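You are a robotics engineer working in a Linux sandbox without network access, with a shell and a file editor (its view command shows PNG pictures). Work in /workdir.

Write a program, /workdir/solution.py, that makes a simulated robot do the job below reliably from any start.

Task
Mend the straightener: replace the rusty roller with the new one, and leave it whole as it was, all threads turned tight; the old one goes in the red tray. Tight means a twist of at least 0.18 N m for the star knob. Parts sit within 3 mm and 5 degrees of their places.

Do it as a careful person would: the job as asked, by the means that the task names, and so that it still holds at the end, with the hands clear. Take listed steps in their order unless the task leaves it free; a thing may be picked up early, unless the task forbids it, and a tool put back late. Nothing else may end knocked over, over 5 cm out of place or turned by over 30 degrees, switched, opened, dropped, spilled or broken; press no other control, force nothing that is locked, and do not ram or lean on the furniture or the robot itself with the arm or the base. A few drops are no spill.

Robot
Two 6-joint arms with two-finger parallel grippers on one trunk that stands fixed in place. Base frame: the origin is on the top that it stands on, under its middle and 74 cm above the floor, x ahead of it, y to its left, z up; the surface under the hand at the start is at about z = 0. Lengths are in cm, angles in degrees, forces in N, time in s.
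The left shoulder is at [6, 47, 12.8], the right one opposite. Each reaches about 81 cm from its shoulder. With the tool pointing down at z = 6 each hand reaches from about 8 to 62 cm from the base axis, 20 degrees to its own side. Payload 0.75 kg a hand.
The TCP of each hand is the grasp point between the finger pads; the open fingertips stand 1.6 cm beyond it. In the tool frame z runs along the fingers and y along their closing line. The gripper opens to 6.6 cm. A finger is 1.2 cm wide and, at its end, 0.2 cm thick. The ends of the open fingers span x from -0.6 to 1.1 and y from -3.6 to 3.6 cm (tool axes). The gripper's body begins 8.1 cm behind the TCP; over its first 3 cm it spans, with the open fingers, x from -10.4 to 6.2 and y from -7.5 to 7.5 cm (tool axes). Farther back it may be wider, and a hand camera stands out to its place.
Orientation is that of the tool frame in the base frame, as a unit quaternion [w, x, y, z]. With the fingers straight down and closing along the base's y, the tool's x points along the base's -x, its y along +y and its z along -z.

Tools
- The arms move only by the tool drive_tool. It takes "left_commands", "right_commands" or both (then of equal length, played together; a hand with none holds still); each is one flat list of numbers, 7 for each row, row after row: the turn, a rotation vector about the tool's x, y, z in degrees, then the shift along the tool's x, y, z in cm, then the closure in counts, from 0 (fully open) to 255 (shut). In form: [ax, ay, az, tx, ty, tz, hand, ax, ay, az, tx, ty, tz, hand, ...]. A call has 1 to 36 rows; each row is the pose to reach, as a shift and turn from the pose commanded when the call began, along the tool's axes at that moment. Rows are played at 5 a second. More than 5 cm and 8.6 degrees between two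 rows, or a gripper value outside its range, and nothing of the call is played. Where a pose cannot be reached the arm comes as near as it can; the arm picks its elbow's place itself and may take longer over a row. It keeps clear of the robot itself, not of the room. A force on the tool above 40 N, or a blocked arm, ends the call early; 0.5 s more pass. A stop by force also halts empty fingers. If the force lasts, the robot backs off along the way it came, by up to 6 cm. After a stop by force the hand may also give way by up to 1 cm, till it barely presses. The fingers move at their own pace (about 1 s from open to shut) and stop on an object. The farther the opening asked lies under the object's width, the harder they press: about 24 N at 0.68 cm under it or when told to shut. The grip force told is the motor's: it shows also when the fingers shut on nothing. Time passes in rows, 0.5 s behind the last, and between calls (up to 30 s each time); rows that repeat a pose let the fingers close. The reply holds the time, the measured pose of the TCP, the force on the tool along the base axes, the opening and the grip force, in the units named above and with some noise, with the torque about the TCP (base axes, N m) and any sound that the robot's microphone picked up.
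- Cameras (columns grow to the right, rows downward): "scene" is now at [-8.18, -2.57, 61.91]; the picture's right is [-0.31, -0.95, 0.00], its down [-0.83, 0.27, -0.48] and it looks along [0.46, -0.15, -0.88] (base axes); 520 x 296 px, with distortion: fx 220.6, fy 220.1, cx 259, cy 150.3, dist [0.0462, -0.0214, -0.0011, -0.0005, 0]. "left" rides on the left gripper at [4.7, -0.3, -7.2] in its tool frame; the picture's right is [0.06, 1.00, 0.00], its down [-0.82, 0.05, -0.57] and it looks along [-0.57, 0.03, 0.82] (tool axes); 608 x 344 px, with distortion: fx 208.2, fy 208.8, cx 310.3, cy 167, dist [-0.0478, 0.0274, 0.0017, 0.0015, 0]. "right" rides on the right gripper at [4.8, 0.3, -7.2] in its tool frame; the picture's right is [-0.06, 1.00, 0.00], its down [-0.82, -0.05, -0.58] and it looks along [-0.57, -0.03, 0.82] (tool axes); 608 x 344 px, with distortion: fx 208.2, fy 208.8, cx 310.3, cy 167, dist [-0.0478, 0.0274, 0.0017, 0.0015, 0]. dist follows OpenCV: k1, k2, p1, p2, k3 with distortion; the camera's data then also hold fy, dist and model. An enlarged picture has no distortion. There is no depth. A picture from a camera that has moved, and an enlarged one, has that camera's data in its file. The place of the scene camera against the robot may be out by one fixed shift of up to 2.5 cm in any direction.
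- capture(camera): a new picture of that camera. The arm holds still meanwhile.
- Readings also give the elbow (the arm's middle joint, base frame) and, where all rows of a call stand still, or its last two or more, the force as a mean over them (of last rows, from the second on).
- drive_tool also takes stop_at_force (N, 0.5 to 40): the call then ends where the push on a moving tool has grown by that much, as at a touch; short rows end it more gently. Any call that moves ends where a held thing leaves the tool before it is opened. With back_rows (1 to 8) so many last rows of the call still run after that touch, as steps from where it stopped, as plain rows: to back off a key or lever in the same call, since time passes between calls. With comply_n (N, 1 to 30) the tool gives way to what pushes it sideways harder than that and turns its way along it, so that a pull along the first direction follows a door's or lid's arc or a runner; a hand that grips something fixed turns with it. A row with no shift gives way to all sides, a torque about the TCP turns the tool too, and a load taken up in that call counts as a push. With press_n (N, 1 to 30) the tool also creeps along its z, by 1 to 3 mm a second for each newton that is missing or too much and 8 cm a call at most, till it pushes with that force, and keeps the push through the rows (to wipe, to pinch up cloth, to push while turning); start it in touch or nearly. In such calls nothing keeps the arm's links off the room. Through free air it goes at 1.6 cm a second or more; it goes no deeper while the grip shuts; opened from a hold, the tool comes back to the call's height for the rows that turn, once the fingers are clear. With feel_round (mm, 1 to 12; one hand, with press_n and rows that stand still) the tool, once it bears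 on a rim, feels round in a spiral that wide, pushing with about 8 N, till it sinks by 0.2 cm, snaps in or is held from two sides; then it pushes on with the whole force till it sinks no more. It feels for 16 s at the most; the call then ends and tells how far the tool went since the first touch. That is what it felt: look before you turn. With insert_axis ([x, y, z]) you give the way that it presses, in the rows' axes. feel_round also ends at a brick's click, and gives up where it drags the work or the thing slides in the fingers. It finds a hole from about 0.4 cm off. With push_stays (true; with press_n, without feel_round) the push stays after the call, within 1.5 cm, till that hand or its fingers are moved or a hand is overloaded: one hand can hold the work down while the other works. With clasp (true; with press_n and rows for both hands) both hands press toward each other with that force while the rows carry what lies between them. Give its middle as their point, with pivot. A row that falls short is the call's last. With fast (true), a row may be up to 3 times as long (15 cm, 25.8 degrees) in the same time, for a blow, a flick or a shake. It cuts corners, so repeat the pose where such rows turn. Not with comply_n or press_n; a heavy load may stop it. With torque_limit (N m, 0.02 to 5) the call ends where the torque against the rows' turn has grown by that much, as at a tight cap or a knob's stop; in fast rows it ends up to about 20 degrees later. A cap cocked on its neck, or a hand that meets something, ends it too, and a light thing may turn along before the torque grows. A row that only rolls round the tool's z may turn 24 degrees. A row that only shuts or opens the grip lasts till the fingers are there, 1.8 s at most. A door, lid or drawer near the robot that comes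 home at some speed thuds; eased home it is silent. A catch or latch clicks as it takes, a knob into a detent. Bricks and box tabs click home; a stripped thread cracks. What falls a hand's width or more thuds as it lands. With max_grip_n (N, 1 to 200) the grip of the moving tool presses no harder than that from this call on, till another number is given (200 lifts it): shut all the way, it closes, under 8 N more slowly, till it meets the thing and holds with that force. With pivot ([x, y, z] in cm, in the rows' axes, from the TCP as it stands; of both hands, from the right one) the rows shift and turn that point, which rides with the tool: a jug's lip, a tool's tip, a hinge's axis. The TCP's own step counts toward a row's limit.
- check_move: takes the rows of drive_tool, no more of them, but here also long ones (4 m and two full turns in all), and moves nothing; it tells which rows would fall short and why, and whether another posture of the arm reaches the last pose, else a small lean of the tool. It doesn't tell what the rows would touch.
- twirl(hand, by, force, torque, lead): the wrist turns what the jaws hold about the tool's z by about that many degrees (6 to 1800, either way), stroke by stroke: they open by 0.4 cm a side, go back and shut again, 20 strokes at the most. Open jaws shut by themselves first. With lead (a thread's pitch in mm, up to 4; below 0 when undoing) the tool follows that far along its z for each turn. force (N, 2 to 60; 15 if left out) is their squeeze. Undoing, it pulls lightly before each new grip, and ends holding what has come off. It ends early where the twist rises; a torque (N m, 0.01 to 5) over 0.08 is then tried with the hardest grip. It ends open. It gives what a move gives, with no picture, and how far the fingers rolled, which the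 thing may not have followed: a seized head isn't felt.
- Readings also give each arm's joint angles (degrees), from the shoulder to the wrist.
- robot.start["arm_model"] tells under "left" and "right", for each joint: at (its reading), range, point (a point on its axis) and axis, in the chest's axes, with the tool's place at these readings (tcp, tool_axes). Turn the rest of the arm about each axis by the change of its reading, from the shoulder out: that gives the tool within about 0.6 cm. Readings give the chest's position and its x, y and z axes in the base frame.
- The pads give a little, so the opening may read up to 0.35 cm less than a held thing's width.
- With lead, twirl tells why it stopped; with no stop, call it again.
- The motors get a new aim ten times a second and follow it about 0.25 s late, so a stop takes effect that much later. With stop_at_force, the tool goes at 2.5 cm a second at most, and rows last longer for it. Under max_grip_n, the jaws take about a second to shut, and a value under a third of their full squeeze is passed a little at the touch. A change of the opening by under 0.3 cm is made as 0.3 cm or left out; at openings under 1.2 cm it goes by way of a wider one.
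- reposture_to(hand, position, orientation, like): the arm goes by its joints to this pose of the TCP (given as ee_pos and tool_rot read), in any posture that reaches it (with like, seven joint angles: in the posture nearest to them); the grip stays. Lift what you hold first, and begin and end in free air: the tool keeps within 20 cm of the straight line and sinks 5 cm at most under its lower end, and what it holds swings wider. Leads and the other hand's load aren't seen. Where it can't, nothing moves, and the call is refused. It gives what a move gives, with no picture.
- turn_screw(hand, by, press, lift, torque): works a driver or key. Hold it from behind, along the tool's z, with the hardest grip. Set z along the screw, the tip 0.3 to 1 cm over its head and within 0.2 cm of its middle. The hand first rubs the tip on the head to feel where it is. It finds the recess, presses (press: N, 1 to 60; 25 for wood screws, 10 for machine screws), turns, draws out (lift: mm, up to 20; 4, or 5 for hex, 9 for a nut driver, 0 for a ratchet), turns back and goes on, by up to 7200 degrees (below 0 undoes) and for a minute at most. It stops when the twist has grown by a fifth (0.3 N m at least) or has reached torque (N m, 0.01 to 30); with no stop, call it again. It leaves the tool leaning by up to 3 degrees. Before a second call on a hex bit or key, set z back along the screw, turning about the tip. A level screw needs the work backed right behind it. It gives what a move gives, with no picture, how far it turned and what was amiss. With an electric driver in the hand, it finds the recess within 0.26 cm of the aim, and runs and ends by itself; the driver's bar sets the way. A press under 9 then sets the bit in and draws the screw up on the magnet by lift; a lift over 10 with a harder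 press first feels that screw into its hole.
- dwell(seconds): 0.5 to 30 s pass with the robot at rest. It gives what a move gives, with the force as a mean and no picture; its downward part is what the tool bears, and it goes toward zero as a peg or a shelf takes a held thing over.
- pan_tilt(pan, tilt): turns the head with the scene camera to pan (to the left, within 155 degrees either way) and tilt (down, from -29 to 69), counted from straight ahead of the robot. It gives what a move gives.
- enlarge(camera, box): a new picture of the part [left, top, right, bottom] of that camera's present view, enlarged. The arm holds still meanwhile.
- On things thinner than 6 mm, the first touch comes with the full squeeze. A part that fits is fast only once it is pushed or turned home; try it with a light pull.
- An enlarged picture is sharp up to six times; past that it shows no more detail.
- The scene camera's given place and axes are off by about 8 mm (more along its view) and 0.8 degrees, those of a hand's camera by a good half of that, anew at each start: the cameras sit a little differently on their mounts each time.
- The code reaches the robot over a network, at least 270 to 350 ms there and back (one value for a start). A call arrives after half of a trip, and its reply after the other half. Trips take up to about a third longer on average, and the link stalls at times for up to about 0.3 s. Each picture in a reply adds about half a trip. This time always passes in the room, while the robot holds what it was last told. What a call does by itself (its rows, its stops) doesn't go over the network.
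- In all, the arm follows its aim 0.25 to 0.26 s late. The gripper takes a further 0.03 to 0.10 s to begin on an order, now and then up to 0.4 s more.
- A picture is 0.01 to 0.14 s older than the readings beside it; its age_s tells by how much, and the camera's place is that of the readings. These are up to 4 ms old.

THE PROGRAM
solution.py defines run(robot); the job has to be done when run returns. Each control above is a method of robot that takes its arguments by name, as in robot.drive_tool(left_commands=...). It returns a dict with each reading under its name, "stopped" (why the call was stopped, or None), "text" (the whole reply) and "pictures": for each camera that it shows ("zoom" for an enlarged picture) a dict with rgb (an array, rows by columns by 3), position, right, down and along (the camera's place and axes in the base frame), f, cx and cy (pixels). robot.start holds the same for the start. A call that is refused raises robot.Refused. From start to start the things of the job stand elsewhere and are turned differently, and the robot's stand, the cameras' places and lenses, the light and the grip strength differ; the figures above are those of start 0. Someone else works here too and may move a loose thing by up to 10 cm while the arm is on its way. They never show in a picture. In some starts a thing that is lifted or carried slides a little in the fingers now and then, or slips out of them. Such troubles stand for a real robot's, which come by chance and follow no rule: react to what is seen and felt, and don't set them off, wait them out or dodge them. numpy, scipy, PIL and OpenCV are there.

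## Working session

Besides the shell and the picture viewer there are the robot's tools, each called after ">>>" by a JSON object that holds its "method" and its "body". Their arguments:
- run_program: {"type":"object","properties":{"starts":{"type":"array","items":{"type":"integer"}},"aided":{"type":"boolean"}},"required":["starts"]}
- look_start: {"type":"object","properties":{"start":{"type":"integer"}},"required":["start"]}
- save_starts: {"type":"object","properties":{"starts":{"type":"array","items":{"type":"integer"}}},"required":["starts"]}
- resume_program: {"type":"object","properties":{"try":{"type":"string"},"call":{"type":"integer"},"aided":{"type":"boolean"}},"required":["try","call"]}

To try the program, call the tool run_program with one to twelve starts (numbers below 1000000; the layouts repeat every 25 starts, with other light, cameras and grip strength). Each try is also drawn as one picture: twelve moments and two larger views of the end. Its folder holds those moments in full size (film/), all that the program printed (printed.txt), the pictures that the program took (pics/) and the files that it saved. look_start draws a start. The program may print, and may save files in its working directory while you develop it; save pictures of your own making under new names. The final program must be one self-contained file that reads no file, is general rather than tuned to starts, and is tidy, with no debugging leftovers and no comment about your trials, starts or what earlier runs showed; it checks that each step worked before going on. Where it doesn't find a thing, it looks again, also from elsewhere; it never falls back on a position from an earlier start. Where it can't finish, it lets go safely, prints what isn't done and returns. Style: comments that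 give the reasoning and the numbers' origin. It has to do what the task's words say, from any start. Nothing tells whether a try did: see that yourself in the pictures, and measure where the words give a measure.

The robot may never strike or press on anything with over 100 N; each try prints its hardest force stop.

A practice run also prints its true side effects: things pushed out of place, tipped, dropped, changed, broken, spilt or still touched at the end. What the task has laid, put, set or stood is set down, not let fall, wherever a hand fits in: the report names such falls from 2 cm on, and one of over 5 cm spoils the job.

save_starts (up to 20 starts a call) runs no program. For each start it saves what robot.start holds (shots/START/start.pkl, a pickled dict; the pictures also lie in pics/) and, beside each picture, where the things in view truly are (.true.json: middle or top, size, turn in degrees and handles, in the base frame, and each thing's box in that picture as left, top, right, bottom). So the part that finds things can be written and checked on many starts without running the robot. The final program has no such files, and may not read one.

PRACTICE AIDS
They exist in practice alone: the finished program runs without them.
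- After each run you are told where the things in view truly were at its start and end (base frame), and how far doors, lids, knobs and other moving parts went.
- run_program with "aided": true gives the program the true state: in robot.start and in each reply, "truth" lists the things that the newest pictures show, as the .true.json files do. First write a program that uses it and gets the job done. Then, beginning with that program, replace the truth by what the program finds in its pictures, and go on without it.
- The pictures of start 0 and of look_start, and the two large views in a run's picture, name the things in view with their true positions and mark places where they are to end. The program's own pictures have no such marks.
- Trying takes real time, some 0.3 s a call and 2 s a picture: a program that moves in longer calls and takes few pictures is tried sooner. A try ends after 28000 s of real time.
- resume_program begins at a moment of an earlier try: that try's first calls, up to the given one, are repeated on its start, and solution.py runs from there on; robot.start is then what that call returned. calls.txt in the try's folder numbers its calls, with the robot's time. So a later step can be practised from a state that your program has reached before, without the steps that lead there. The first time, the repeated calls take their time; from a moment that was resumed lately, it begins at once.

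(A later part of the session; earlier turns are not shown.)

```bash
cd /workdir; cat src/d_arm.py
```

```text
# ---------------------------------------------------------------- cameras and arms

class Link:
    """Passes calls to the robot and keeps the newest readings."""

    def __init__(self, robot):
        self.robot, self.readings = robot, robot.start

    def call(self, name, **arguments):
        reply = getattr(self.robot, name)(**arguments)
        if "left_ee_pos" in reply:
            self.readings = reply
        return reply


class Eye:
    """One of the cameras; camera() tells its true place, as well as it is known."""

    def __init__(self, link, name):
        self.link, self.name = link, name
        self.first_view = View(link.readings["pictures"][name])

    def look(self):
        return View(self.link.call("capture", camera=self.name)["pictures"][self.name])

    def look_at(self, point, radius):
        """An enlarged picture that takes in a ball around a point of the camera's frame."""
        wide = self.first_view
        half = wide.size * np.clip(radius / length(point) * wide.focal[1] / wide.size[1], 1 / 12, 0.45)
        middle = np.clip(wide.project(point), half, wide.size - half)
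        box = [int(v) for v in (*(middle - half), *(middle + half))]
        return View(self.link.call("enlarge", camera=self.name, box=box)["pictures"]["zoom"])


class Head(Eye):
    """The scene camera."""

    def __init__(self, link):
        super().__init__(link, "scene")
        self.given, self.correction = self.first_view.given, np.eye(4)

    def camera(self):
        return self.correction @ self.given

    def learn(self, camera):
        self.correction = camera @ inverse(self.given)

    def turn(self, pan, tilt):
        self.link.call("pan_tilt", pan=pan, tilt=tilt)

    def look(self):
        view = super().look()
        self.given = view.given
        return view

    def covers(self):
        return []


class Chain:
    """The kinematics of one arm."""

    JOINTS = [0, 1, 3, 4, 5, 6]  # the third of the seven joints that are read does not move

    def __init__(self, start, side):
        model = start["arm_model"][side]
        chest = pose(start["chest position"], nearest_rotation(start["chest axes"]))
        self.home, self.limits, points, axes = (np.array(model[key], float)[self.JOINTS]
                                                for key in ("at", "range", "point", "axis"))
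        self.points = carry(chest, points)
        self.axes = axes @ chest[:3, :3].T / np.linalg.norm(axes, axis=1)[:, None]
        self.tool = chest @ pose(model["tcp"], nearest_rotation(model["tool_axes"]))
        self.shoulder = self.points[1]

    def forward(self, angles):
        """The tool's pose, and its turn and shift for a degree of each joint."""
        frame, axes, points = np.eye(4), [], []
        for point, axis, turn in zip(self.points, self.axes, rot(self.axes * (angles - self.home)[:, None])):
            axes.append(frame[:3, :3] @ axis)
            points.append(carry(frame, point))
            frame = frame @ pose(point - turn @ point, turn)
        frame = frame @ self.tool
        return frame, np.c_[axes, np.radians(np.cross(axes, frame[:3, 3] - np.array(points)))].T

    def solve(self, goal, angles):
        """The joint angles near the given ones that put the tool at goal, or nearest to it."""
        for _ in range(25):
            frame, slopes = self.forward(angles)
            miss = np.r_[rot_vector(goal[:3, :3] @ frame[:3, :3].T), goal[:3, 3] - frame[:3, 3]]
            step = np.linalg.solve(slopes.T @ slopes + 1e-4 * np.eye(6), slopes.T @ miss)
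            angles = angles + step * min(1, 15 / max(np.abs(step).max(), 1e-9))
            if np.abs(step).max() < 0.002:
                break
        return angles


class Arm(Eye):
    """One arm with its camera. Poses are true ones: the readings, corrected by what the camera saw."""

    # Friction lets a joint's command wander this far either way before the joint follows
    # (degrees, from slow sweeps to and fro; taken a little short so that no step overshoots).
    PLAY = np.array([0.22, 0.5, 0.55, 0.08, 0.22, 0.3])
    FULL_OPENING = 6.6

    def __init__(self, link, side):
        super().__init__(link, side)
        self.chain = Chain(link.readings, side)
        self.rest = pointing_down(self.place_at(0, 28, 22), 0)  # ahead of its shoulder, beside the work
        self.closure = 0
        self.load = None  # the part in the fingers
        self.wound = np.zeros(6)  # how far each joint's command stands from the joint
        self.error_turn, self.error_shift = np.zeros(3), np.zeros(3)
        self.lessons = []  # the errors that have been measured, each with its pose
        self.mount = inverse(self.read_tool()) @ self.first_view.given  # the camera in the tool's frame

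    # ---- where it is

    def reading(self, name):
        return self.link.readings[f"{self.name}_{name}"]

    def read_tool(self):
        w, x, y, z = self.reading("tool_rot")
        return pose(self.reading("ee_pos"), Rotation.from_quat([x, y, z, w]).as_matrix())

    def twist(self):
        """The torque with which the wrist turns clockwise, seen from above; its friction included."""
        return -float(self.read_tool()[:3, 2] @ self.reading("wrist_torque"))

    def angles(self):
        return self.chain.solve(self.read_tool(), np.array(self.reading("joint angles"))[Chain.JOINTS])

    def outward(self, frame):
        """The bearing of a frame from this arm's shoulder."""
        return bearing(frame[:2, 3] - self.chain.shoulder[:2])

    def span(self, frame):
        """The level distance of a frame from this arm's shoulder."""
        return length(frame[:2, 3] - self.chain.shoulder[:2])

    def place_at(self, outward, span, height):
        return np.r_[self.chain.shoulder[:2], height] + span * rot_z(outward)[:, 0]

    def corrected(self, tool, way=1):
        """A read pose made true, or with way -1 the reverse. The error stems from the joints,
        so it is kept in axes that swing round with the arm."""
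        swing = rot_z(self.outward(tool))
        return pose(tool[:3, 3] + way * swing @ self.error_shift,
                    rot(way * swing @ self.error_turn) @ tool[:3, :3])

    def tool(self):
        return self.corrected(self.read_tool())

    def camera(self):
        return self.tool() @ self.mount

    def learn(self, camera):
        """Take in the true place of the camera, just measured."""
        true, read = camera @ inverse(self.mount), self.read_tool()
        swing = rot_z(self.outward(read))
        self.error_turn = swing.T @ rot_vector(true[:3, :3] @ read[:3, :3].T)
        self.error_shift = swing.T @ (true[:3, 3] - read[:3, 3])
        self.lessons = [lesson for lesson in self.lessons if apart(lesson[0], read) > 2]
        self.lessons.append((read, self.error_turn, self.error_shift))

    def recall(self, goal):
        """The error varies by up to 1 cm over the bench; take the one measured nearest to goal."""
        if self.lessons:
            _, self.error_turn, self.error_shift = min(self.lessons, key=lambda lesson: apart(lesson[0], goal))

    def reaches(self, goal):
        """Whether the arm takes this pose with its elbow and wrist well bent and no joint at a limit."""
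        goal, outward = self.corrected(goal, -1), self.outward(goal)
        way = np.sign(self.chain.axes[0, 2])  # the left arm's joints count the other way round
        angles = self.chain.solve(goal, np.array([way * outward, 10, 100, 0, 70, way * wrap(outward - heading_of(goal))]))
        low, high = self.chain.limits.T
        return (length(self.chain.forward(angles)[0][:3, 3] - goal[:3, 3]) < 0.05 and angles[2] > 48
                and angles[4] > 20 and (angles > low + 6).all() and (angles < high - 6).all())

    # ---- seeing

    def fingers(self):
        return Fingers(self.reading("grip_width")), inverse(self.mount)

    def covers(self):
        """What the hand puts in front of its own camera."""
        return [self.fingers()] + ([(self.load.model, inverse(self.mount) @ self.load.held)] if self.load else [])

    def calibrate(self):
        """Find how the camera sits on the hand from the open fingers; it is up to 1 cm off as given."""
        model, frame = self.fingers()
        freedom = [0.5] * 6
        wide = self.look()
        rough = fit_model([wide], model, frame, 9, freedom)
        fine = fit_model([wide, self.look_at(carry(rough.frame, (0, 0, 0.5)), 2.6)], model, rough.frame, 1.5, freedom)
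        if fine.share > 0.6:
            self.mount = inverse(fine.frame)
        return fine.share > 0.6

    # ---- moving

    def drive(self, rows, **options):
        """Play rows and tell whether they were stopped. A lost load is a mishap."""
        reply = self.link.call("drive_tool", **{f"{self.name}_commands": [float(v) for v in rows]}, **options)
        if reply["stopped"]:
            self.wound = np.zeros(6)
        if self.load and not self.holds(self.load):
            raise Mishap(f"the {self.load.name} slipped out of the fingers")
        return bool(reply["stopped"])

    def holds(self, part):
        return abs(self.reading("grip_width") - part.grip.width) < 0.35

    def play(self, path, touching=False, **options):
        """Drive through a list of joint angles. Each command leads its joint by the joint's play,
        the way that it is going, so that the hand keeps to the path.

        In free air a joint that ends farther than that from its command has sagged, which is
        forgotten. When touching, the hand is pressing, and the next move has to undo that first.
        """
        while path:
            part, path = path[:36], path[36:]
            before = self.angles()
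            origin = inverse(self.chain.forward(before + self.wound)[0])
            wound, rows = self.wound, []
            for angles in part:
                wound = np.clip(wound + np.clip(8 * (angles - before), -1, 1) * self.PLAY * 2,
                                -self.PLAY, self.PLAY)
                row = origin @ self.chain.forward(angles + wound)[0]
                rows += [*rot_vector(row[:3, :3]), *row[:3, 3], self.closure]
                before = angles
            if self.drive(rows, **options):
                return False
            self.wound = before + wound - self.angles()
            if not touching:
                self.wound = np.clip(self.wound, -self.PLAY, self.PLAY)
        return True

    def between(self, start, goal, stride):
        """Poses from start to goal, slowing at the end. They swing round the shoulder, and the
        hand's heading stays within half a turn of the arm's, since the wrist rolls no farther."""
        first, last = (np.array([self.outward(frame), self.span(frame), frame[2, 3]]) for frame in (start, goal))
        yaw = last[0] - first[0] + wrap(heading_of(goal) - last[0]) - wrap(heading_of(start) - first[0])
        tilt = rot_vector(rot_z(-yaw) @ goal[:3, :3] @ start[:3, :3].T)
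        way = length((last - first) * (np.radians(max(first[1], last[1])), 1, 1))
        count = int(np.ceil(max(way / stride, (abs(yaw) + length(tilt)) / 6, 0.01)))  # rows may turn 8.6
        return [pose(self.place_at(*(first + share * (last - first))),
                     rot_z(share * yaw) @ rot(share * tilt) @ start[:3, :3])
                for share in [*np.arange(1, count) / count, 1 - 0.3 / count, 1]]

    def move(self, *goals, stride=3.0, **options):
        """Go through true poses, stride cm a row; tells whether the hand got there unstopped."""
        start, path = self.read_tool(), [self.angles()]
        for goal in goals:
            goal = self.corrected(goal, -1)
            for frame in self.between(start, goal, stride):
                path.append(self.chain.solve(frame, path[-1]))
            start = goal
        return self.play(path[1:], **options)

    def miss(self, goal, point=(0, 0, 0)):
        """The turn to goal, and the shift that takes a point of the tool's frame there."""
        tool = self.tool()
        return np.r_[rot_vector(goal[:3, :3] @ tool[:3, :3].T), carry(goal, point) - carry(tool, point)]

    def settle(self, goal, point=(0, 0, 0), across=0.05, height=0.12, tilt=0.6, yaw=3.0):
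        """Bring a point of the tool to its place in small steps, within the given tolerances.

        Shoulder and elbow stick most, so what can be done by the other joints is left to them.
        """
        allowed = np.array([tilt, tilt, yaw, across, across, height])
        reluctance = np.array([0.1, 1.0, 1.0, 0.1, 0.1, 0.1])
        for _ in range(10):
            miss = self.miss(goal, point)
            if (np.abs(miss) < allowed).all():
                return
            angles = self.angles()
            frame, slopes = self.chain.forward(angles)
            slopes[3:] += np.radians(np.cross(slopes[:3].T, frame[:3, :3] @ point)).T
            slopes /= allowed[:, None]
            step = np.linalg.solve(slopes.T @ slopes + np.diag(reluctance), slopes.T @ (miss / allowed))
            count = int(np.abs(step).max() / 1.5) + 1
            if not self.play([angles + step * (k + 1) / count for k in range(count)]):
                raise Mishap("the hand met something")

    def ease(self):
        """Stop pressing: command the pose that the arm has."""
        angles = self.angles()
        row = inverse(self.chain.forward(angles + self.wound)[0]) @ self.chain.forward(angles)[0]
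        self.drive([*rot_vector(row[:3, :3]), *row[:3, 3], self.closure])
        self.wound = np.clip(angles - self.angles(), -self.PLAY, self.PLAY)

    def set_opening(self, opening):
        """Have the fingers go to this opening during the next move."""
        self.closure = round(255 * (1 - opening / self.FULL_OPENING))

    def grip(self, opening, **options):
        """Open to a width, or with 0 shut on whatever is between the fingers."""
        self.load = None
        self.set_opening(opening)
        self.drive([0, 0, 0, 0, 0, 0, self.closure], **options)

    def roll(self, angle, rise=0.0, pace=22, **options):
        """Turn the hand about its own axis, anticlockwise seen from above; pace is degrees a row.
        Tells whether it was stopped."""
        count = int(np.ceil(abs(angle) / pace))
        self.wound[5] = 0
        return self.drive([value for k in range(1, count + 1)
                           for value in (0, 0, -angle * k / count, 0, 0, -rise * k / count, self.closure)], **options)
```

```bash
cd /workdir; cat src/e_bench.py src/f_sight.py
```

```text
# ---------------------------------------------------------------- the bench

class Thing:
    """Something that stands loose. place is its frame; yaws are the turns at which it looks
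    different; step is the cell size for searching it, and share how much of its outline must fit."""

    def __init__(self, name, model, yaws, step, share=0.5):
        self.name, self.model, self.yaws, self.step, self.share = name, model, yaws, step, share
        self.radius = np.linalg.norm(model.corners[:, :2], axis=1).max()
        self.round = self.radius < 3  # the knobs, the collar and the rollers
        self.place = None

    def upright(self):
        return lean(self.place) < 7  # a level thing is seen at 2 degrees or less


class Grip(namedtuple("Grip", "frame pinch opening width headings slant", defaults=[range(0, 360, 15), 180])):
    """A way of taking a part. The point pinch of the tool's frame goes to the origin of frame, which
    lies in the part's. The hand points down that frame's z axis at one of the headings, and may
    slant about the fingers' closing line. The fingers come at opening, and then read width."""

    def grasp(self, place, heading, slant=0):
        return (place @ self.frame @ pointing_down((0, 0, 0), heading)
                @ pose(turn=rot([0, slant, 0])) @ pose(np.negative(self.pinch)))


class Part(Thing):
    """A thing that is handled, by the first of its grips unless it has fallen over.

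    seat is its frame in the straightener, and it comes off its pin when raised by travel. held is
    its frame in the tool's while it is carried. Fallen over, it is sought by its shape, in all of
    the turns in which it may come to rest.
    """

    def __init__(self, name, model, yaws, step, shape, turns, *grips):
        super().__init__(name, model, yaws, step)
        self.shape, self.turns, self.grips, self.grip = shape, turns, grips, grips[0]
        self.middle = model.corners[:, 2].max() / 2 * UP
        self.seat, self.travel, self.held = None, 0.0, None

    def belongs(self, pin, height, pin_top):
        self.seat, self.travel = pose((*pin, height)), pin_top - height
        return self

    def resting(self, turn):
        """Its frame when it lies so turned on the bench, with its middle over the origin."""
        return pose(-np.r_[(turn @ self.middle)[:2], (self.shape.corners @ turn[2]).min()], turn)


def tilted(tilts, ways, spins=(0,)):
    return [rot_z(way) @ rot([0, tilt, 0]) @ rot_z(spin) for tilt, way, spin in product(tilts, ways, spins)]


# The pads' middle lies 0.3 cm toward the camera from the TCP, and that is where parts are taken,
# but for the knobs, which have to be on the wrist's axis. The fingertips end 0.22 cm or more above
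# what a part stands on.

def new_knob(name, stud):
    turns = tilted((0, 180), [0], (0, 20, 40)) + tilted((45, 90, 135), range(0, 360, 36), (0, 30))
    return Part(name, knob_model(), range(0, 60, 10), 0.2, knob_shape(), turns,
                Grip(pose(1.5 * UP), (0, 0, 0.7), 4.8, 3.32)).belongs(stud, KNOB_SEAT, STUD_TOP)


def new_plate():
    """It is taken by its handle; on edge, by its faces; and on its back, across its width."""
    def grip(at, side, opening, width, depth):
        return Grip(pose(at, rot([0, side, 0])), (0.35, 0, depth), opening, width, (90, 270), 30)

    return Part("bridge plate", plate_model(), range(0, 360, 4), 0.5,
                plate_shape(), tilted((0, 40, -40, 90, -90, 140, -140, 180), range(0, 360, 6)),
                grip(1.75 * UP, 0, 3.4, 1.36, 0.7), grip((2.2, 0, 0.3), 90, 3.0, 0.55, 1.0),
                grip((-2.0, 0, 0.3), -90, 3.0, 0.55, 1.0), grip((0.1, 0, 0.3), 180, 6.6, 5.95, 0.9)
                ).belongs((0, 0), PLATE_SEAT, STUD_TOP)


def new_collar():
    return Part("collar", collar_model(), [0], 0.14, collar_shape(), [np.eye(3)] + tilted((45, 90), range(0, 360, 40)),
                Grip(pose(0.62 * UP), (0.3, 0, 1.2), 3.4, 1.99))


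def new_roller(name, rusty):
    return Part(name, roller_model(rusty), [0], 0.18, roller_shape(rusty), [np.eye(3)] + tilted((45, 90), range(0, 360, 40)),
                Grip(pose(1.25 * UP), (0.3, 0, 0.7), 5.4, 3.95))


def hand_points(tool, opening, load=None):
    """Points all over the body of a hand, and all over its fingers and what they hold."""
    tips = Fingers(opening).points()
    if load:
        outline = np.c_[load.model.edges[0].places, np.zeros(len(load.model.edges[0].places))]
        tips = np.vstack([tips, carry(load.held, np.vstack([load.model.corners, outline]))])
    return carry(tool, HAND_BODY), carry(tool, tips)


class Bench:
    """What is known to stand where, and the room that this leaves for a hand."""

    def __init__(self, arms):
        self.stand = stand_model([arm.chain.shoulder for arm in arms])
        self.straightener, self.open_axle = None, None
        self.leaflet = Thing("leaflet", leaflet_model(), range(-60, 61, 2), 0.7, 0.4)
        self.tray = Thing("red tray", tray_model(), range(-90, 90, 6), 0.5, 0.2)  # its label breaks the outline
        self.knobs = [new_knob(name, stud) for name, stud in zip(("first star knob", "second star knob"), STUDS)]
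        self.plate, self.collar = new_plate(), new_collar()
        self.rusty, self.spare = new_roller("rusty roller", True), new_roller("new roller", False)
        self.things = [self.leaflet, self.tray, *self.knobs, self.plate, self.collar, self.rusty, self.spare]

    def shift(self, by):
        self.straightener = by @ self.straightener
        for thing in self.things:
            if thing.place is not None:
                thing.place = by @ thing.place

    def seat(self, part):
        return self.straightener @ part.seat

    def seated(self, part, slack=0.3):
        """Whether a part is on its pin and down. The task allows 0.3 cm and 5 degrees."""
        if part.place is None or part.seat is None:
            return False
        offset = inverse(self.seat(part)) @ part.place
        return length(offset[:3, 3]) < slack and lean(offset) < 5 and (
            part is not self.plate or abs(bearing(offset[:3, 0])) < 5 and lean(offset) < 1.6)

    def in_tray(self, part):
        x, y, z = carry(inverse(self.tray.place) @ part.place, part.middle)
        return abs(x) < 4.5 and abs(y) < 5.5 and z < 4

    def model(self, without=None):
        """The straightener as it now is. A seated plate counts to it, for its long, sharp edges."""
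        return straightener_model(without is not self.plate and self.seated(self.plate), self.open_axle)

    def loose(self, without=None):
        """Models and frames of the things that the straightener's model does not cover."""
        return [(thing.model, thing.place) for thing in self.things
                if thing.place is not None and thing is not without
                and not (thing is self.plate and self.seated(thing))]

    def bodies(self, without=None):
        return [(self.model(without), self.straightener), (self.stand, np.eye(4))] + self.loose(without)

    def distance(self, points, without=None):
        return min(model.distance(frame, points) for model, frame in self.bodies(without))

    def room(self, tool, opening, load=None, without=None):
        """The least gap around a hand. Fingers and load are placed by sight and may pass 0.7 cm
        closer than the body, whose shape is known only roughly."""
        body, tips = hand_points(tool, opening, load)
        return min(self.distance(body, without), self.distance(tips, without) + 0.7)

    def best_pose(self, arm, poses, opening, without, lift, least=0.3):
        """Of tool poses that the arm reaches, also when lifted, the one that is most upright,
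        faces outward and has room, least cm at any rate; None if there is none."""
        def awkwardness(tool):
            return (180 - lean(tool)) / 6 + abs(wrap(heading_of(tool) - arm.outward(tool))) / 70

        best, lowest = None, np.inf
        for tool in sorted(poses, key=awkwardness):
            if awkwardness(tool) >= lowest:
                break
            room = min(self.room(frame, opening, None, without) for frame in (tool, raised(tool, lift)))
            cost = awkwardness(tool) + 2.5 * max(0, 3 - room)
            if room > least and cost < lowest and arm.reaches(tool) and arm.reaches(raised(tool, lift)):
                best, lowest = tool, cost
        return best

    def route(self, arm, goal, opening):
        """Poses that lead to goal by a short way with room all along: an A* search through stops
        scattered over the arm's range. Near an end that lies close to something, less room will do."""
        start = arm.tool()
        line = arm.between(start, goal, 1.5)
        stops = [start, goal] + [raised(end, by) for end in (start, goal) for by in (2, 4, 7)]
        for along, swing, span, height, turn, spin in np.random.default_rng(0).random((400, 6)):
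            outward = arm.outward(line[int(along * len(line))]) + 24 * swing - 12
            stops.append(pose(arm.place_at(outward, 15 + 40 * span, 6 + 20 * height),
                              rot_z(80 * spin - 40) @ line[int(turn * len(line))][:3, :3]))
        places, headings = np.array([stop[:3, 3] for stop in stops]), np.array([heading_of(stop) for stop in stops])
        ways = np.linalg.norm(places[:, None] - places, axis=2) + np.abs(wrap(headings[:, None] - headings)) / 6
        ends = [(end[:3, 3], self.room(end, opening, arm.load) - 0.3) for end in (start, goal)]
        reached = cache(lambda k: k < 2 or arm.reaches(stops[k]))

        def height(frame):
            return np.vstack(hand_points(frame, opening, arm.load))[:, 2].min()

        def clear(frame, room):
            return height(frame) > lowest and self.room(frame, opening, arm.load) > min(
                room, *(own + 0.25 * length(frame[:3, 3] - at) for at, own in ends))

        lowest = min(1.3, height(start), height(goal)) - 0.3

        for room in (2.8, 2.0, 1.2, 0.5):
            queue, done = [(0, 0, [0])], set()
            while queue:
                _, way, path = heappop(queue)
                last = path[-1]
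                if last in done or last and not (reached(last) and all(
                        clear(frame, room) for frame in reversed(arm.between(stops[path[-2]], stops[last], 1.5)))):
                    continue
                if last == 1:
                    return [stops[k] for k in path[1:]]
                done.add(last)
                for k in set(range(len(stops))) - done:
                    heappush(queue, (way + ways[last, k] + ways[k, 1], way + ways[last, k] + 3, path + [k]))
        raise Trouble(f"there is no way through for the {arm.name} hand")

    def free_places(self, arm, part):
        """Places where the held part could stand on the bench within easy reach, those near its seat first.

        The bench surely extends from the arms' feet to the leaflet. A gap of 3 cm around the part
        lets the fingers in.
        """
        ideal = pose((*self.seat(part)[:2, 3], 0), levelled(arm.tool() @ part.held)[:3, :3])
        turns = (0,) if part.round else (0, -25, 25, -50, 50, -90, 90)
        places = [turned(pose((x, y, 0), ideal[:3, :3]), turn)
                  for x in np.arange(-2, 41, 2) for y in np.arange(-56, 57, 2) for turn in turns]
        places.sort(key=lambda place: apart(place, ideal))
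        outline = np.c_[part.model.edges[0].places, np.full(len(part.model.edges[0].places), 0.5)]
        gap = 3 if part.round else 1.8
        for place in places:
            points = carry(place, outline)
            if 20 < arm.span(place) < 48 and points[:, 0].min() > -5 and self.distance(points) > gap:
                yield place


# ---------------------------------------------------------------- finding things

class Sight:
    """Keeps the bench's record true to what the cameras show."""

    HEAD_POSES = [(0, 64), (-35, 60), (35, 60), (0, 40)]  # the first takes in all between the arms

    def __init__(self, bench, head):
        self.bench, self.head = bench, head

    def covers(self, eye, bodies):
        to_camera = inverse(eye.camera())
        return eye.covers() + [(model, to_camera @ frame) for model, frame in bodies]

    def find_straightener(self):
        """Find the straightener with the scene camera, whose own place is then reckoned from it."""
        model, head = straightener_model(), self.head
        freedom = [0.6, 0.6, 3, 1.5, 1.5, 2]  # the camera is off by 0.8 degrees and up to 2.5 cm
        for pan, tilt in self.HEAD_POSES:
            head.turn(pan, tilt)
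            view, camera = head.look(), head.camera()
            for guess in search(view, camera, model, np.array([20.0, 0, 0]), 36, level_stances(range(0, 360, 4)), 0.6):
                fit = fit_model([view], model, inverse(camera) @ guess, 2, freedom)
                if fit.share > 0.5 and model.has_colour(view, fit.frame):
                    fit = fit_model([view, head.look_at(fit.frame[:3, 3], 13)], model, fit.frame, 0.5, freedom)
                    seen = levelled(camera @ fit.frame)
                    self.bench.straightener = raised(seen, -seen[2, 3])
                    head.learn(self.bench.straightener @ inverse(fit.frame))
                    return view
        raise Trouble("the straightener is not to be seen")

    def orient(self, arm, view, without=None, afresh=False):
        """Learn the arm's true pose from the straightener in its picture; tells whether it showed.

        From one pose to the next the readings' error changes by a degree and a few millimetres.
        Afresh it may be 6 degrees, and the scene camera's 2.5 cm come on top.
        """
        bench = self.bench
        model = bench.model(without)
        covers = self.covers(arm, bench.bodies(without)[1:] + ([(without.model, without.place)] if without else []))

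        def fit_from(place, reach, turn, shift):
            return fit_model([view], model, inverse(arm.camera()) @ place, reach, [turn] * 3 + [shift] * 3,
                             pose(carry(inverse(place), arm.tool()[:3, 3])), covers)

        if afresh:
            stances = level_stances(bearing(bench.straightener[:3, 0]) + np.arange(-10, 11, 2))
            places = search(view, arm.camera(), model, bench.straightener[:3, 3], 7, stances, 0.4, arm.covers())
            places += [bench.straightener @ pose((0, along, 0)) for along in (-2.5, 0, 2.5)]
            fits = [fit_from(place, 7, 3, 1.5) for place in places]
        else:
            fits = [fit_from(bench.straightener, 2.5, 1, 0.4)]
            if fits[0].share < 0.7:
                fits.append(fit_from(bench.straightener, 6, 1.5, 0.6))
        fit = max(fits, key=lambda fit: fit.count)
        if fit.count > 100 and fit.share > 0.52:
            arm.learn(bench.straightener @ inverse(fit.frame))
            return True
        return False

    def recognises(self, eye, thing, view, fit, covers):
        """Whether a fit shows enough of the thing, in its colour, and not inside something else."""
        body = carry(eye.camera() @ fit.frame, thing.model.tints[0].points) - 0.3 * UP
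        return (fit.share > thing.share and fit.count > 20 and thing.model.has_colour(view, fit.frame, covers)
                and self.bench.distance(body, thing) > -0.1)

    def guesses(self, eye, thing, view, covers, radius, heights):
        """Frames at which to try the thing: near its last known place, then all around. A wide
        search is repeated around each hit, where other edges of the thing may be on the skyline."""
        def near(centre, radius, count):
            return search(view, eye.camera(), thing.model, centre, radius, level_stances(thing.yaws), thing.step, covers, count)

        if thing.place is None:
            centre, radius = self.bench.straightener[:2, 3], 45
        else:
            centre = thing.place[:2, 3]
            yield from near(thing.place[:3, 3], 1.2, 1)
        for height in heights:
            for rough in near(np.r_[centre, height], radius, 3):
                yield from near(rough[:3, 3], 6 * thing.step, 1)

    def spot(self, eye, thing, view, radius=14, heights=(0,)):
        """Look for a thing in a picture and note its place; tells whether it was found."""
        covers = self.covers(eye, self.bench.bodies(thing))
        # From afar the size of a thing says little about its height, and its outline about its tilt.
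        freedom = [0.3, 0.3, 4, 1, 1, 0.2] if eye is self.head else [3, 3, 4, 1, 1, 0.6]
        for guess in self.guesses(eye, thing, view, covers, radius, heights):
            guess = inverse(eye.camera()) @ guess
            reach = np.degrees(2.5 * thing.step / length(guess[:3, 3]))
            fit = fit_model([view], thing.model, guess, reach, freedom, covers=covers)
            if thing.round and fit.share > 0.35 and thing.model.has_colour(view, fit.frame, covers):
                close = eye.look_at(carry(fit.frame, UP), thing.radius + 1)
                fit = fit_model([close], thing.model, fit.frame, reach / 2, freedom, covers=covers)
            if self.recognises(eye, thing, view, fit, covers):
                thing.place = eye.camera() @ fit.frame
                return True
        return False

    def spot_fallen(self, eye, part, view, centre):
        """Like spot, for a part that may lie anyhow within 14 cm of centre, also on the straightener."""
        camera, covers = eye.camera(), self.covers(eye, self.bench.bodies(part))

        def fits_near(rough, turns):
            middle = carry(rough, part.middle)
            seen = carry(inverse(camera), middle)
            if view.contains(seen):
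                close = eye.look_at(seen, part.radius + 3)
                for turn in turns:
                    fit = fit_model([close], part.shape, inverse(camera) @ pose(middle - turn @ part.middle, turn),
                                    np.degrees(3.5 * part.step / length(seen)), [20, 20, 20, 1, 1, 1], pose(part.middle), covers)
                    if (part.shape.has_colour(close, fit.frame, covers)
                            and self.bench.distance(carry(camera @ fit.frame, [part.middle]), part) > 0.2):
                        yield fit

        def whole(fit):
            """The share of its edges that fit, the hidden ones counted too: a glimpse will not do."""
            return fit.count / sum(len(marks[0]) for marks in part.shape.marks(fit.frame))

        fits = [] if part.upright() else [fit for fit in fits_near(part.place, [part.place[:3, :3]]) if fit.share > 0.47]
        stances = [part.resting(turn) for turn in part.turns]
        for height in (0, BASE_TOP, KNOB_SEAT) if not fits else ():
            for rough in search(view, camera, part.shape, np.r_[centre, height], 14, stances, part.step, covers, 2):
                turns = [turn for turn in part.turns if part.round or abs(turn[:, 1] @ rough[:3, 1]) > 0.999]
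                fits += [fit for fit in fits_near(rough, turns) if whole(fit) > 0.38]
            if max(map(whole, fits), default=0) > 0.55:
                break
        if fits:
            part.place = camera @ max(fits, key=lambda fit: fit.count * fit.share).frame
        return bool(fits)

    def inspect(self, arm, view=None):
        """Measure how the part sits in the fingers. It can slide and swing between the pads, but
        they keep it centred and square across."""
        part = arm.load
        to_camera = inverse(arm.mount)
        if part.round:
            view = arm.look_at(carry(to_camera @ part.held, UP), part.radius + 0.9)
        view = view or arm.look()
        knob = part in self.bench.knobs  # a knob's lobes may stand anyhow
        best = None
        for slide in ((0, 0, 0), (0, 0, 0.5), (0.5, 0, 0), (-0.5, 0, 0), (0, 0, 1), (0, 0, -0.5)):
            for yaw in part.yaws if knob else [0]:
                held = pose(slide) @ turned(part.held, yaw)
                fit = fit_model([view], part.model, to_camera @ held, 4, [1, 8, 10 if knob else 2, 0.5, 0.2, 0.5],
                                inverse(held) @ pose(part.grip.pinch), [arm.fingers()])
                if best is None or fit.count > best.count:
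                    best = fit
            if best.share > 0.7:
                break
        if best.share < 0.45:
            return False
        part.held = arm.mount @ best.frame
        return True

    def find_rusty(self, eye, view):
        """With the plate off, note on which axle the rusty roller sits, with its collar."""
        bench = self.bench

        def rust(axle):
            frame = inverse(eye.camera()) @ bench.straightener @ pose((*axle, ROLLER_SEAT))
            return bench.rusty.model.colour_share(view, frame, self.covers(eye, bench.bodies()))

        axle = max(AXLES, key=rust)
        if rust(axle) < 0.65:
            return False
        bench.open_axle = axle
        for part, height in ((bench.rusty, ROLLER_SEAT), (bench.spare, ROLLER_SEAT), (bench.collar, COLLAR_SEAT)):
            part.belongs(axle, height, AXLE_TOP)
        bench.rusty.place, bench.collar.place = bench.seat(bench.rusty), bench.seat(bench.collar)
        return True
```

```bash
cd /workdir; cat src/g_hands.py
```

```text
# ---------------------------------------------------------------- handling parts

class Hands:
    """Takes parts up and puts them down, one arm at a time while the other rests."""

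    HOVER = 5.0  # the hand looks from this far above a grasp; it also lifts a roller off its axle
    LEAN = 56  # the hand leans no farther from straight down

    def __init__(self, bench, sight, arms):
        self.bench, self.sight, self.arms = bench, sight, arms
        self.oriented = set()

    def nearest(self, *frames):
        return min(self.arms, key=lambda arm: max(arm.span(frame) for frame in frames))

    def withdraw(self, but=None):
        for arm in self.arms:
            if arm is not but and length(arm.tool()[:3, 3] - arm.rest[:3, 3]) > 6:
                self.follow(arm, arm.rest)

    def travel(self, arm, goal, opening=None):
        self.withdraw(but=arm)
        self.follow(arm, goal, opening)

    def follow(self, arm, goal, opening=None):
        if opening:
            arm.set_opening(opening)
        route = self.bench.route(arm, goal, max(opening or 0, arm.reading("grip_width")))
        arm.recall(goal)
        if not arm.move(*route):
            raise Mishap("the hand met something on its way")

    def viewpoint(self, arm, frame, height, headings=range(0, 360, 30)):
        """A tool pose from which the camera looks down on a place, or None."""
        poses = [pointing_down(np.r_[frame[:2, 3], height], heading) @ pose(turn=rot([0, slant, 0]))
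                 for heading in headings for slant in (0, -15, -30, 15)]
        return self.bench.best_pose(arm, poses, arm.FULL_OPENING, None, 0)

    def acquaint(self, arm):
        """Before an arm's first work: find its camera's mount, and its error against the straightener."""
        if arm in self.oriented:
            return
        bench, calibrated = self.bench, arm.calibrate()
        stud = min((bench.seat(knob) for knob in bench.knobs), key=arm.span)
        inward = bearing(bench.straightener[:2, 3] - stud[:2, 3])
        for height, turn in ((16, 0), (20, 20), (14, -20), (24, 0)):
            self.travel(arm, pointing_down(np.r_[stud[:2, 3], height], inward + turn))
            calibrated = calibrated or arm.calibrate()
            if calibrated and self.sight.orient(arm, arm.look(), afresh=True):
                break
        else:
            raise Trouble(f"the {arm.name} hand's camera does not make out the straightener")
        if not self.oriented:
            # The arm knows where it is better than the scene camera does, so all is moved to suit it.
            shift = pose(np.r_[arm.read_tool()[:2, 3] - arm.tool()[:2, 3], 0])
            bench.shift(shift)
            for eye in (arm, self.sight.head):
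                eye.learn(shift @ eye.camera())
        self.oriented.add(arm)

    def glance(self, arm, thing, heights, fallen):
        view = arm.look()
        self.sight.orient(arm, view, thing)
        return (self.sight.spot(arm, thing, view, heights=heights)
                or fallen and self.sight.spot_fallen(arm, thing, view, thing.place[:2, 3]))

    def locate(self, arm, thing):
        """Find a thing near where it was: from where the hand is, from higher up and from other
        sides, and then with the scene camera. A part may have fallen, also onto the straightener."""
        handled = isinstance(thing, Part)
        heights = (0, BASE_TOP, COLLAR_SEAT, KNOB_SEAT) if handled else (0,)
        if self.glance(arm, thing, heights, handled and not thing.upright()):
            return
        outward = arm.outward(thing.place)
        for turn in (0, 110, -110):
            goal = self.viewpoint(arm, thing.place, 17, outward + turn + np.array([0, -25, 25]))
            if goal is not None:
                self.travel(arm, goal, arm.FULL_OPENING if handled else None)
                if self.glance(arm, thing, heights, handled):
                    return
        self.travel(arm, arm.rest)
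        self.survey(thing, heights)

    def survey(self, thing, heights=(0,)):
        """Find a thing with the scene camera. A part that has been handled may have rolled away."""
        sight, head = self.sight, self.sight.head
        centre = (self.bench.straightener if thing.place is None else thing.place)[:2, 3]
        areas = [centre, *circle(centre, 22, 6)[0]] if isinstance(thing, Part) and thing.held is not None else []
        for pan, tilt in sight.HEAD_POSES:
            head.turn(pan, tilt)
            wide, to_camera = head.look(), inverse(head.camera())
            if (sight.spot(head, thing, head.look_at(carry(to_camera, (*centre, 0)), 18), 18, heights)
                    or sight.spot(head, thing, wide, 45)
                    or any(sight.spot_fallen(head, thing, head.look_at(carry(to_camera, (*area, 0)), 16), area)
                           for area in areas if wide.contains(carry(to_camera, (*area, 0))))):
                return
        raise Trouble(f"the {thing.name} is not to be found")

    def stance(self, part, way=None):
        """The frame by which a part is grasped: level if it is nearly so. A round part is spun so
        that its y axis lies along a way, or else is level."""
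        place = self.bench.seat(part) if self.bench.seated(part) else part.place
        place = levelled(place) if part.upright() else place
        if part.round:
            return aligned(place, np.cross(UP, place[:3, 2]) + (0, 0.01, 0) if way is None else way)
        return place

    def direct_grasp(self, arm, part):
        """A grasp from above, with which an upright part can go straight to its place; or None."""
        if not part.upright():
            return None
        part.grip = grip = part.grips[0]
        headings = grip.headings
        if part is self.bench.plate:  # it cannot be turned round in the hand, and has to go back on
            seat = self.bench.seat(part)
            headings = [min(headings, key=lambda heading: abs(wrap(heading + bearing(seat[:3, 0]) - arm.outward(seat))))]
        slants = (0,) if part in self.bench.knobs else (0, -10, 10, -20, 20, -30, 30)
        return self.bench.best_pose(arm, [grip.grasp(self.stance(part), heading, slant) for heading in headings
                                          for slant in slants], grip.opening, part, self.HOVER)

    def any_grasp(self, arm, part):
        """The grasp that comes nearest to the top of a part, however it lies; or None. A grasp for
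        which the fingertips would have to go through the bench is taken a little higher."""
        stance = self.stance(part)
        floor = carry(stance, part.shape.corners)[:, 2].min()
        floor = floor if floor < 0.8 else 0
        for least, grip in product((1.3, 0.3), part.grips):
            for slant in range(0, grip.slant + 1, 5):
                poses = []
                for heading, side in product(grip.headings, (-1, 1)):
                    tool = grip.grasp(stance, heading, side * slant)
                    body, tips = (points[:, 2].min() - floor for points in hand_points(tool, grip.opening))
                    rise = max(0, 0.2 - tips)
                    if lean(tool) > 180 - self.LEAN and body + rise > 1 and rise < 0.9 and rise * abs(tool[2, 1]) < 0.15:
                        poses.append(raised(tool, rise))
                grasp = self.bench.best_pose(arm, poses, grip.opening, part, self.HOVER, least)
                if grasp is not None:
                    part.grip = grip
                    return grasp
        return None

    def taker(self, arm, part):
        """The arm that can take a part, the given one for choice, and how it chooses its grasp."""
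        others = sorted(self.arms, key=lambda other: other.span(part.place))
        for taker, choose in [(arm, self.direct_grasp)] + [(other, self.any_grasp) for other in others]:
            if choose(taker, part) is not None:
                return taker, choose
        raise Trouble(f"no hand gets at the {part.name}")

    @staticmethod
    def short_of(grasp):
        """A pose 3 cm short of a grasp: above it, or behind it if one finger lies under the part."""
        return raised(grasp, 3) if abs(grasp[2, 1]) < 0.3 else grasp @ pose(-3 * UP)

    def surround(self, arm, part, choose):
        """Bring the open fingers around a part, following it if it has been moved."""
        for _ in range(5):
            stance, grasp = self.stance(part), choose(arm, part)
            if grasp is None:
                break
            self.travel(arm, raised(grasp, self.HOVER), part.grip.opening)
            self.locate(arm, part)
            grasp = self.stance(part, stance[:3, 1]) @ inverse(stance) @ grasp
            miss = arm.miss(raised(grasp, self.HOVER))
            if length(miss[3:]) < 1.6 and length(miss[:3]) < 8:
                if not arm.move(self.short_of(grasp), grasp, stride=1.2, stop_at_force=25):
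                    raise Mishap("the fingers met something")
                return arm.settle(grasp, part.grip.pinch, yaw=3 if part.round else 0.6)
        raise Mishap(f"the {part.name} is not where it was seen")

    def clasp(self, arm, part):
        arm.grip(0)
        if not arm.holds(part):
            raise Mishap(f"the fingers missed the {part.name}")

    def lift(self, arm, part):
        """Raise a clasped part straight up, off its pin if it may be on one."""
        part.held = inverse(arm.tool()) @ part.place
        height = (part.travel if self.bench.seated(part, 1.2) or not part.upright() else 0) + 1.5
        arm.load, part.place = part, None
        if not arm.move(raised(arm.tool(), height), stride=0.6):
            raise Mishap(f"the {part.name} sticks")
        if lean(part.held) > 145:  # its top faces the camera
            self.sight.inspect(arm)

    def placing(self, arm, place, lift, hold=None):
        """A tool pose that puts the held part at a place; a round part may have any turn there.
        hold is the tool's pose against the place, if the part is not to stand upright on it."""
        part = arm.load
        hold = inverse(part.held) if hold is None else hold
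        spins = range(0, 360, 15) if part.round else (0,)
        return self.bench.best_pose(arm, [turned(place, spin) @ hold for spin in spins], part.grip.opening, part, lift)

    def lower(self, arm, goal, beyond):
        """Lower the hand to goal and then by steps up to beyond cm farther, until it is borne.
        Each step that it does not follow adds some 10 N; friction alone shows as 5 N at most."""
        for depth in np.arange(0, beyond + 0.01, 0.3):
            aim = raised(goal, -depth)
            stopped = not arm.move(aim, stride=0.6, touching=True, stop_at_force=25)
            if stopped or arm.miss(aim)[5] < -0.22 or arm.reading("contact_force")[2] > 12:
                return

    def release(self, arm, part):
        arm.ease()
        part.place = arm.tool() @ part.held
        arm.grip(part.grip.opening)
        arm.move(self.short_of(arm.tool()), raised(arm.tool(), self.HOVER), stride=1.5)

    def set_down(self, arm, goal):
        self.travel(arm, raised(goal, 1.5))
        self.lower(arm, raised(goal, 0.2), 1.5)
        self.release(arm, arm.load)

    def park(self, arm):
        """Put the held part on a free spot of the bench, as upright as the hand can lean. From one
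        lean to the other it turns by 80 degrees, so a part on its back is righted in two goes."""
        part = arm.load
        held = aligned(part.held, (0, 1, 0)) if part.round else part.held
        for tilt in sorted(range(-180, 180, 5), key=abs):
            hold = part.resting(rot([0, tilt, 0])) @ inverse(held)
            if lean(hold) > 180 - self.LEAN and carry(hold, HAND_BODY)[:, 2].min() > 1:
                for place in self.bench.free_places(arm, part):
                    goal = self.placing(arm, place, self.HOVER, hold)
                    if goal is not None and self.bench.room(goal, part.grip.opening) > 2.8:
                        return self.set_down(arm, goal)
        raise Trouble(f"there is no room for the {part.name}")

    def put_in_tray(self, arm):
        tray = self.bench.tray
        for _ in range(4):
            floor = raised(levelled(tray.place), TRAY_FLOOR)
            goal = self.placing(arm, floor, 7)
            if goal is None:
                raise Trouble("the hand does not get into the tray")
            self.travel(arm, raised(goal, 15))  # from lower down the near wall is out of the picture
            self.locate(arm, tray)
            if length(tray.place[:2, 3] - floor[:2, 3]) < 1.2:
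                return self.set_down(arm, goal)
        raise Mishap("the tray does not stay where it was seen")

    def line_up(self, arm, goal):
        """Hold the part just above its pin, by sight of both; gives the tool's pose for the seat."""
        part = arm.load
        self.travel(arm, raised(goal, part.travel + 1.5))
        view = arm.look()
        if not self.sight.inspect(arm, view):
            raise Mishap(f"the {part.name} sits askew in the fingers")
        seat = self.bench.seat(part)
        if part.round:  # the plate hides the straightener
            self.sight.orient(arm, view)
            seat = pose(seat[:3, 3], levelled(arm.tool() @ part.held)[:3, :3])
        return seat @ inverse(part.held)

    def put_on(self, arm):
        """Slide the held part down over its pin."""
        part = arm.load
        goal = self.placing(arm, self.bench.seat(part), self.HOVER)
        if goal is None:
            raise Trouble(f"the hand does not get the {part.name} to its place")
        # A hole takes its pin from 0.2 cm off. If two tries by sight fail, it is sought round about.
        for offset in [(0, 0), (0, 0), *circle((0, 0), 0.25, 6)[0]]:
            goal = shifted(self.line_up(arm, goal), (*offset, 0))
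            above = raised(goal, part.travel + 0.3)
            arm.move(above, stride=0.8)
            arm.settle(above, part.held[:3, 3], tilt=0.5, yaw=3 if part.round else 0.2)
            # 0.55 cm down the pin shows whether it has entered, and costs 20 N if it has not.
            entered = raised(goal, part.travel - 0.55)
            arm.move(entered, stride=0.3, touching=True)
            if arm.miss(entered)[5] > -0.3:
                self.lower(arm, goal, 0.6)
                self.sight.inspect(arm)
                part.place = shifted(arm.tool() @ part.held, (*np.negative(offset), 0))
                if self.bench.seated(part):
                    return self.release(arm, part)
                part.place = None
            arm.move(raised(arm.tool(), above[2, 3] + 1 - arm.tool()[2, 3]), stride=0.6)
        raise Trouble(f"the {part.name} does not go onto its place")

    def recover(self, arm):
        """After a mishap: get the hand up, and note where a lost part must have fallen."""
        if arm.load and not arm.holds(arm.load):
            fallen = levelled(arm.tool() @ arm.load.held)
            arm.load.place, arm.load = raised(fallen, -fallen[2, 3]), None
        if not arm.load:
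            arm.grip(np.clip(arm.reading("grip_width") + 1.2, 3.4, arm.FULL_OPENING))
        arm.move(self.short_of(arm.tool()), raised(arm.tool(), max(4, 12 - arm.tool()[2, 3])), stride=1.0)

    def let_go(self, arm):
        """End with an empty hand in free air."""
        if arm.load or arm.closure == 255 or arm.tool()[2, 3] < 9:
            self.recover(arm)
        if arm.load:
            self.park(arm)
```

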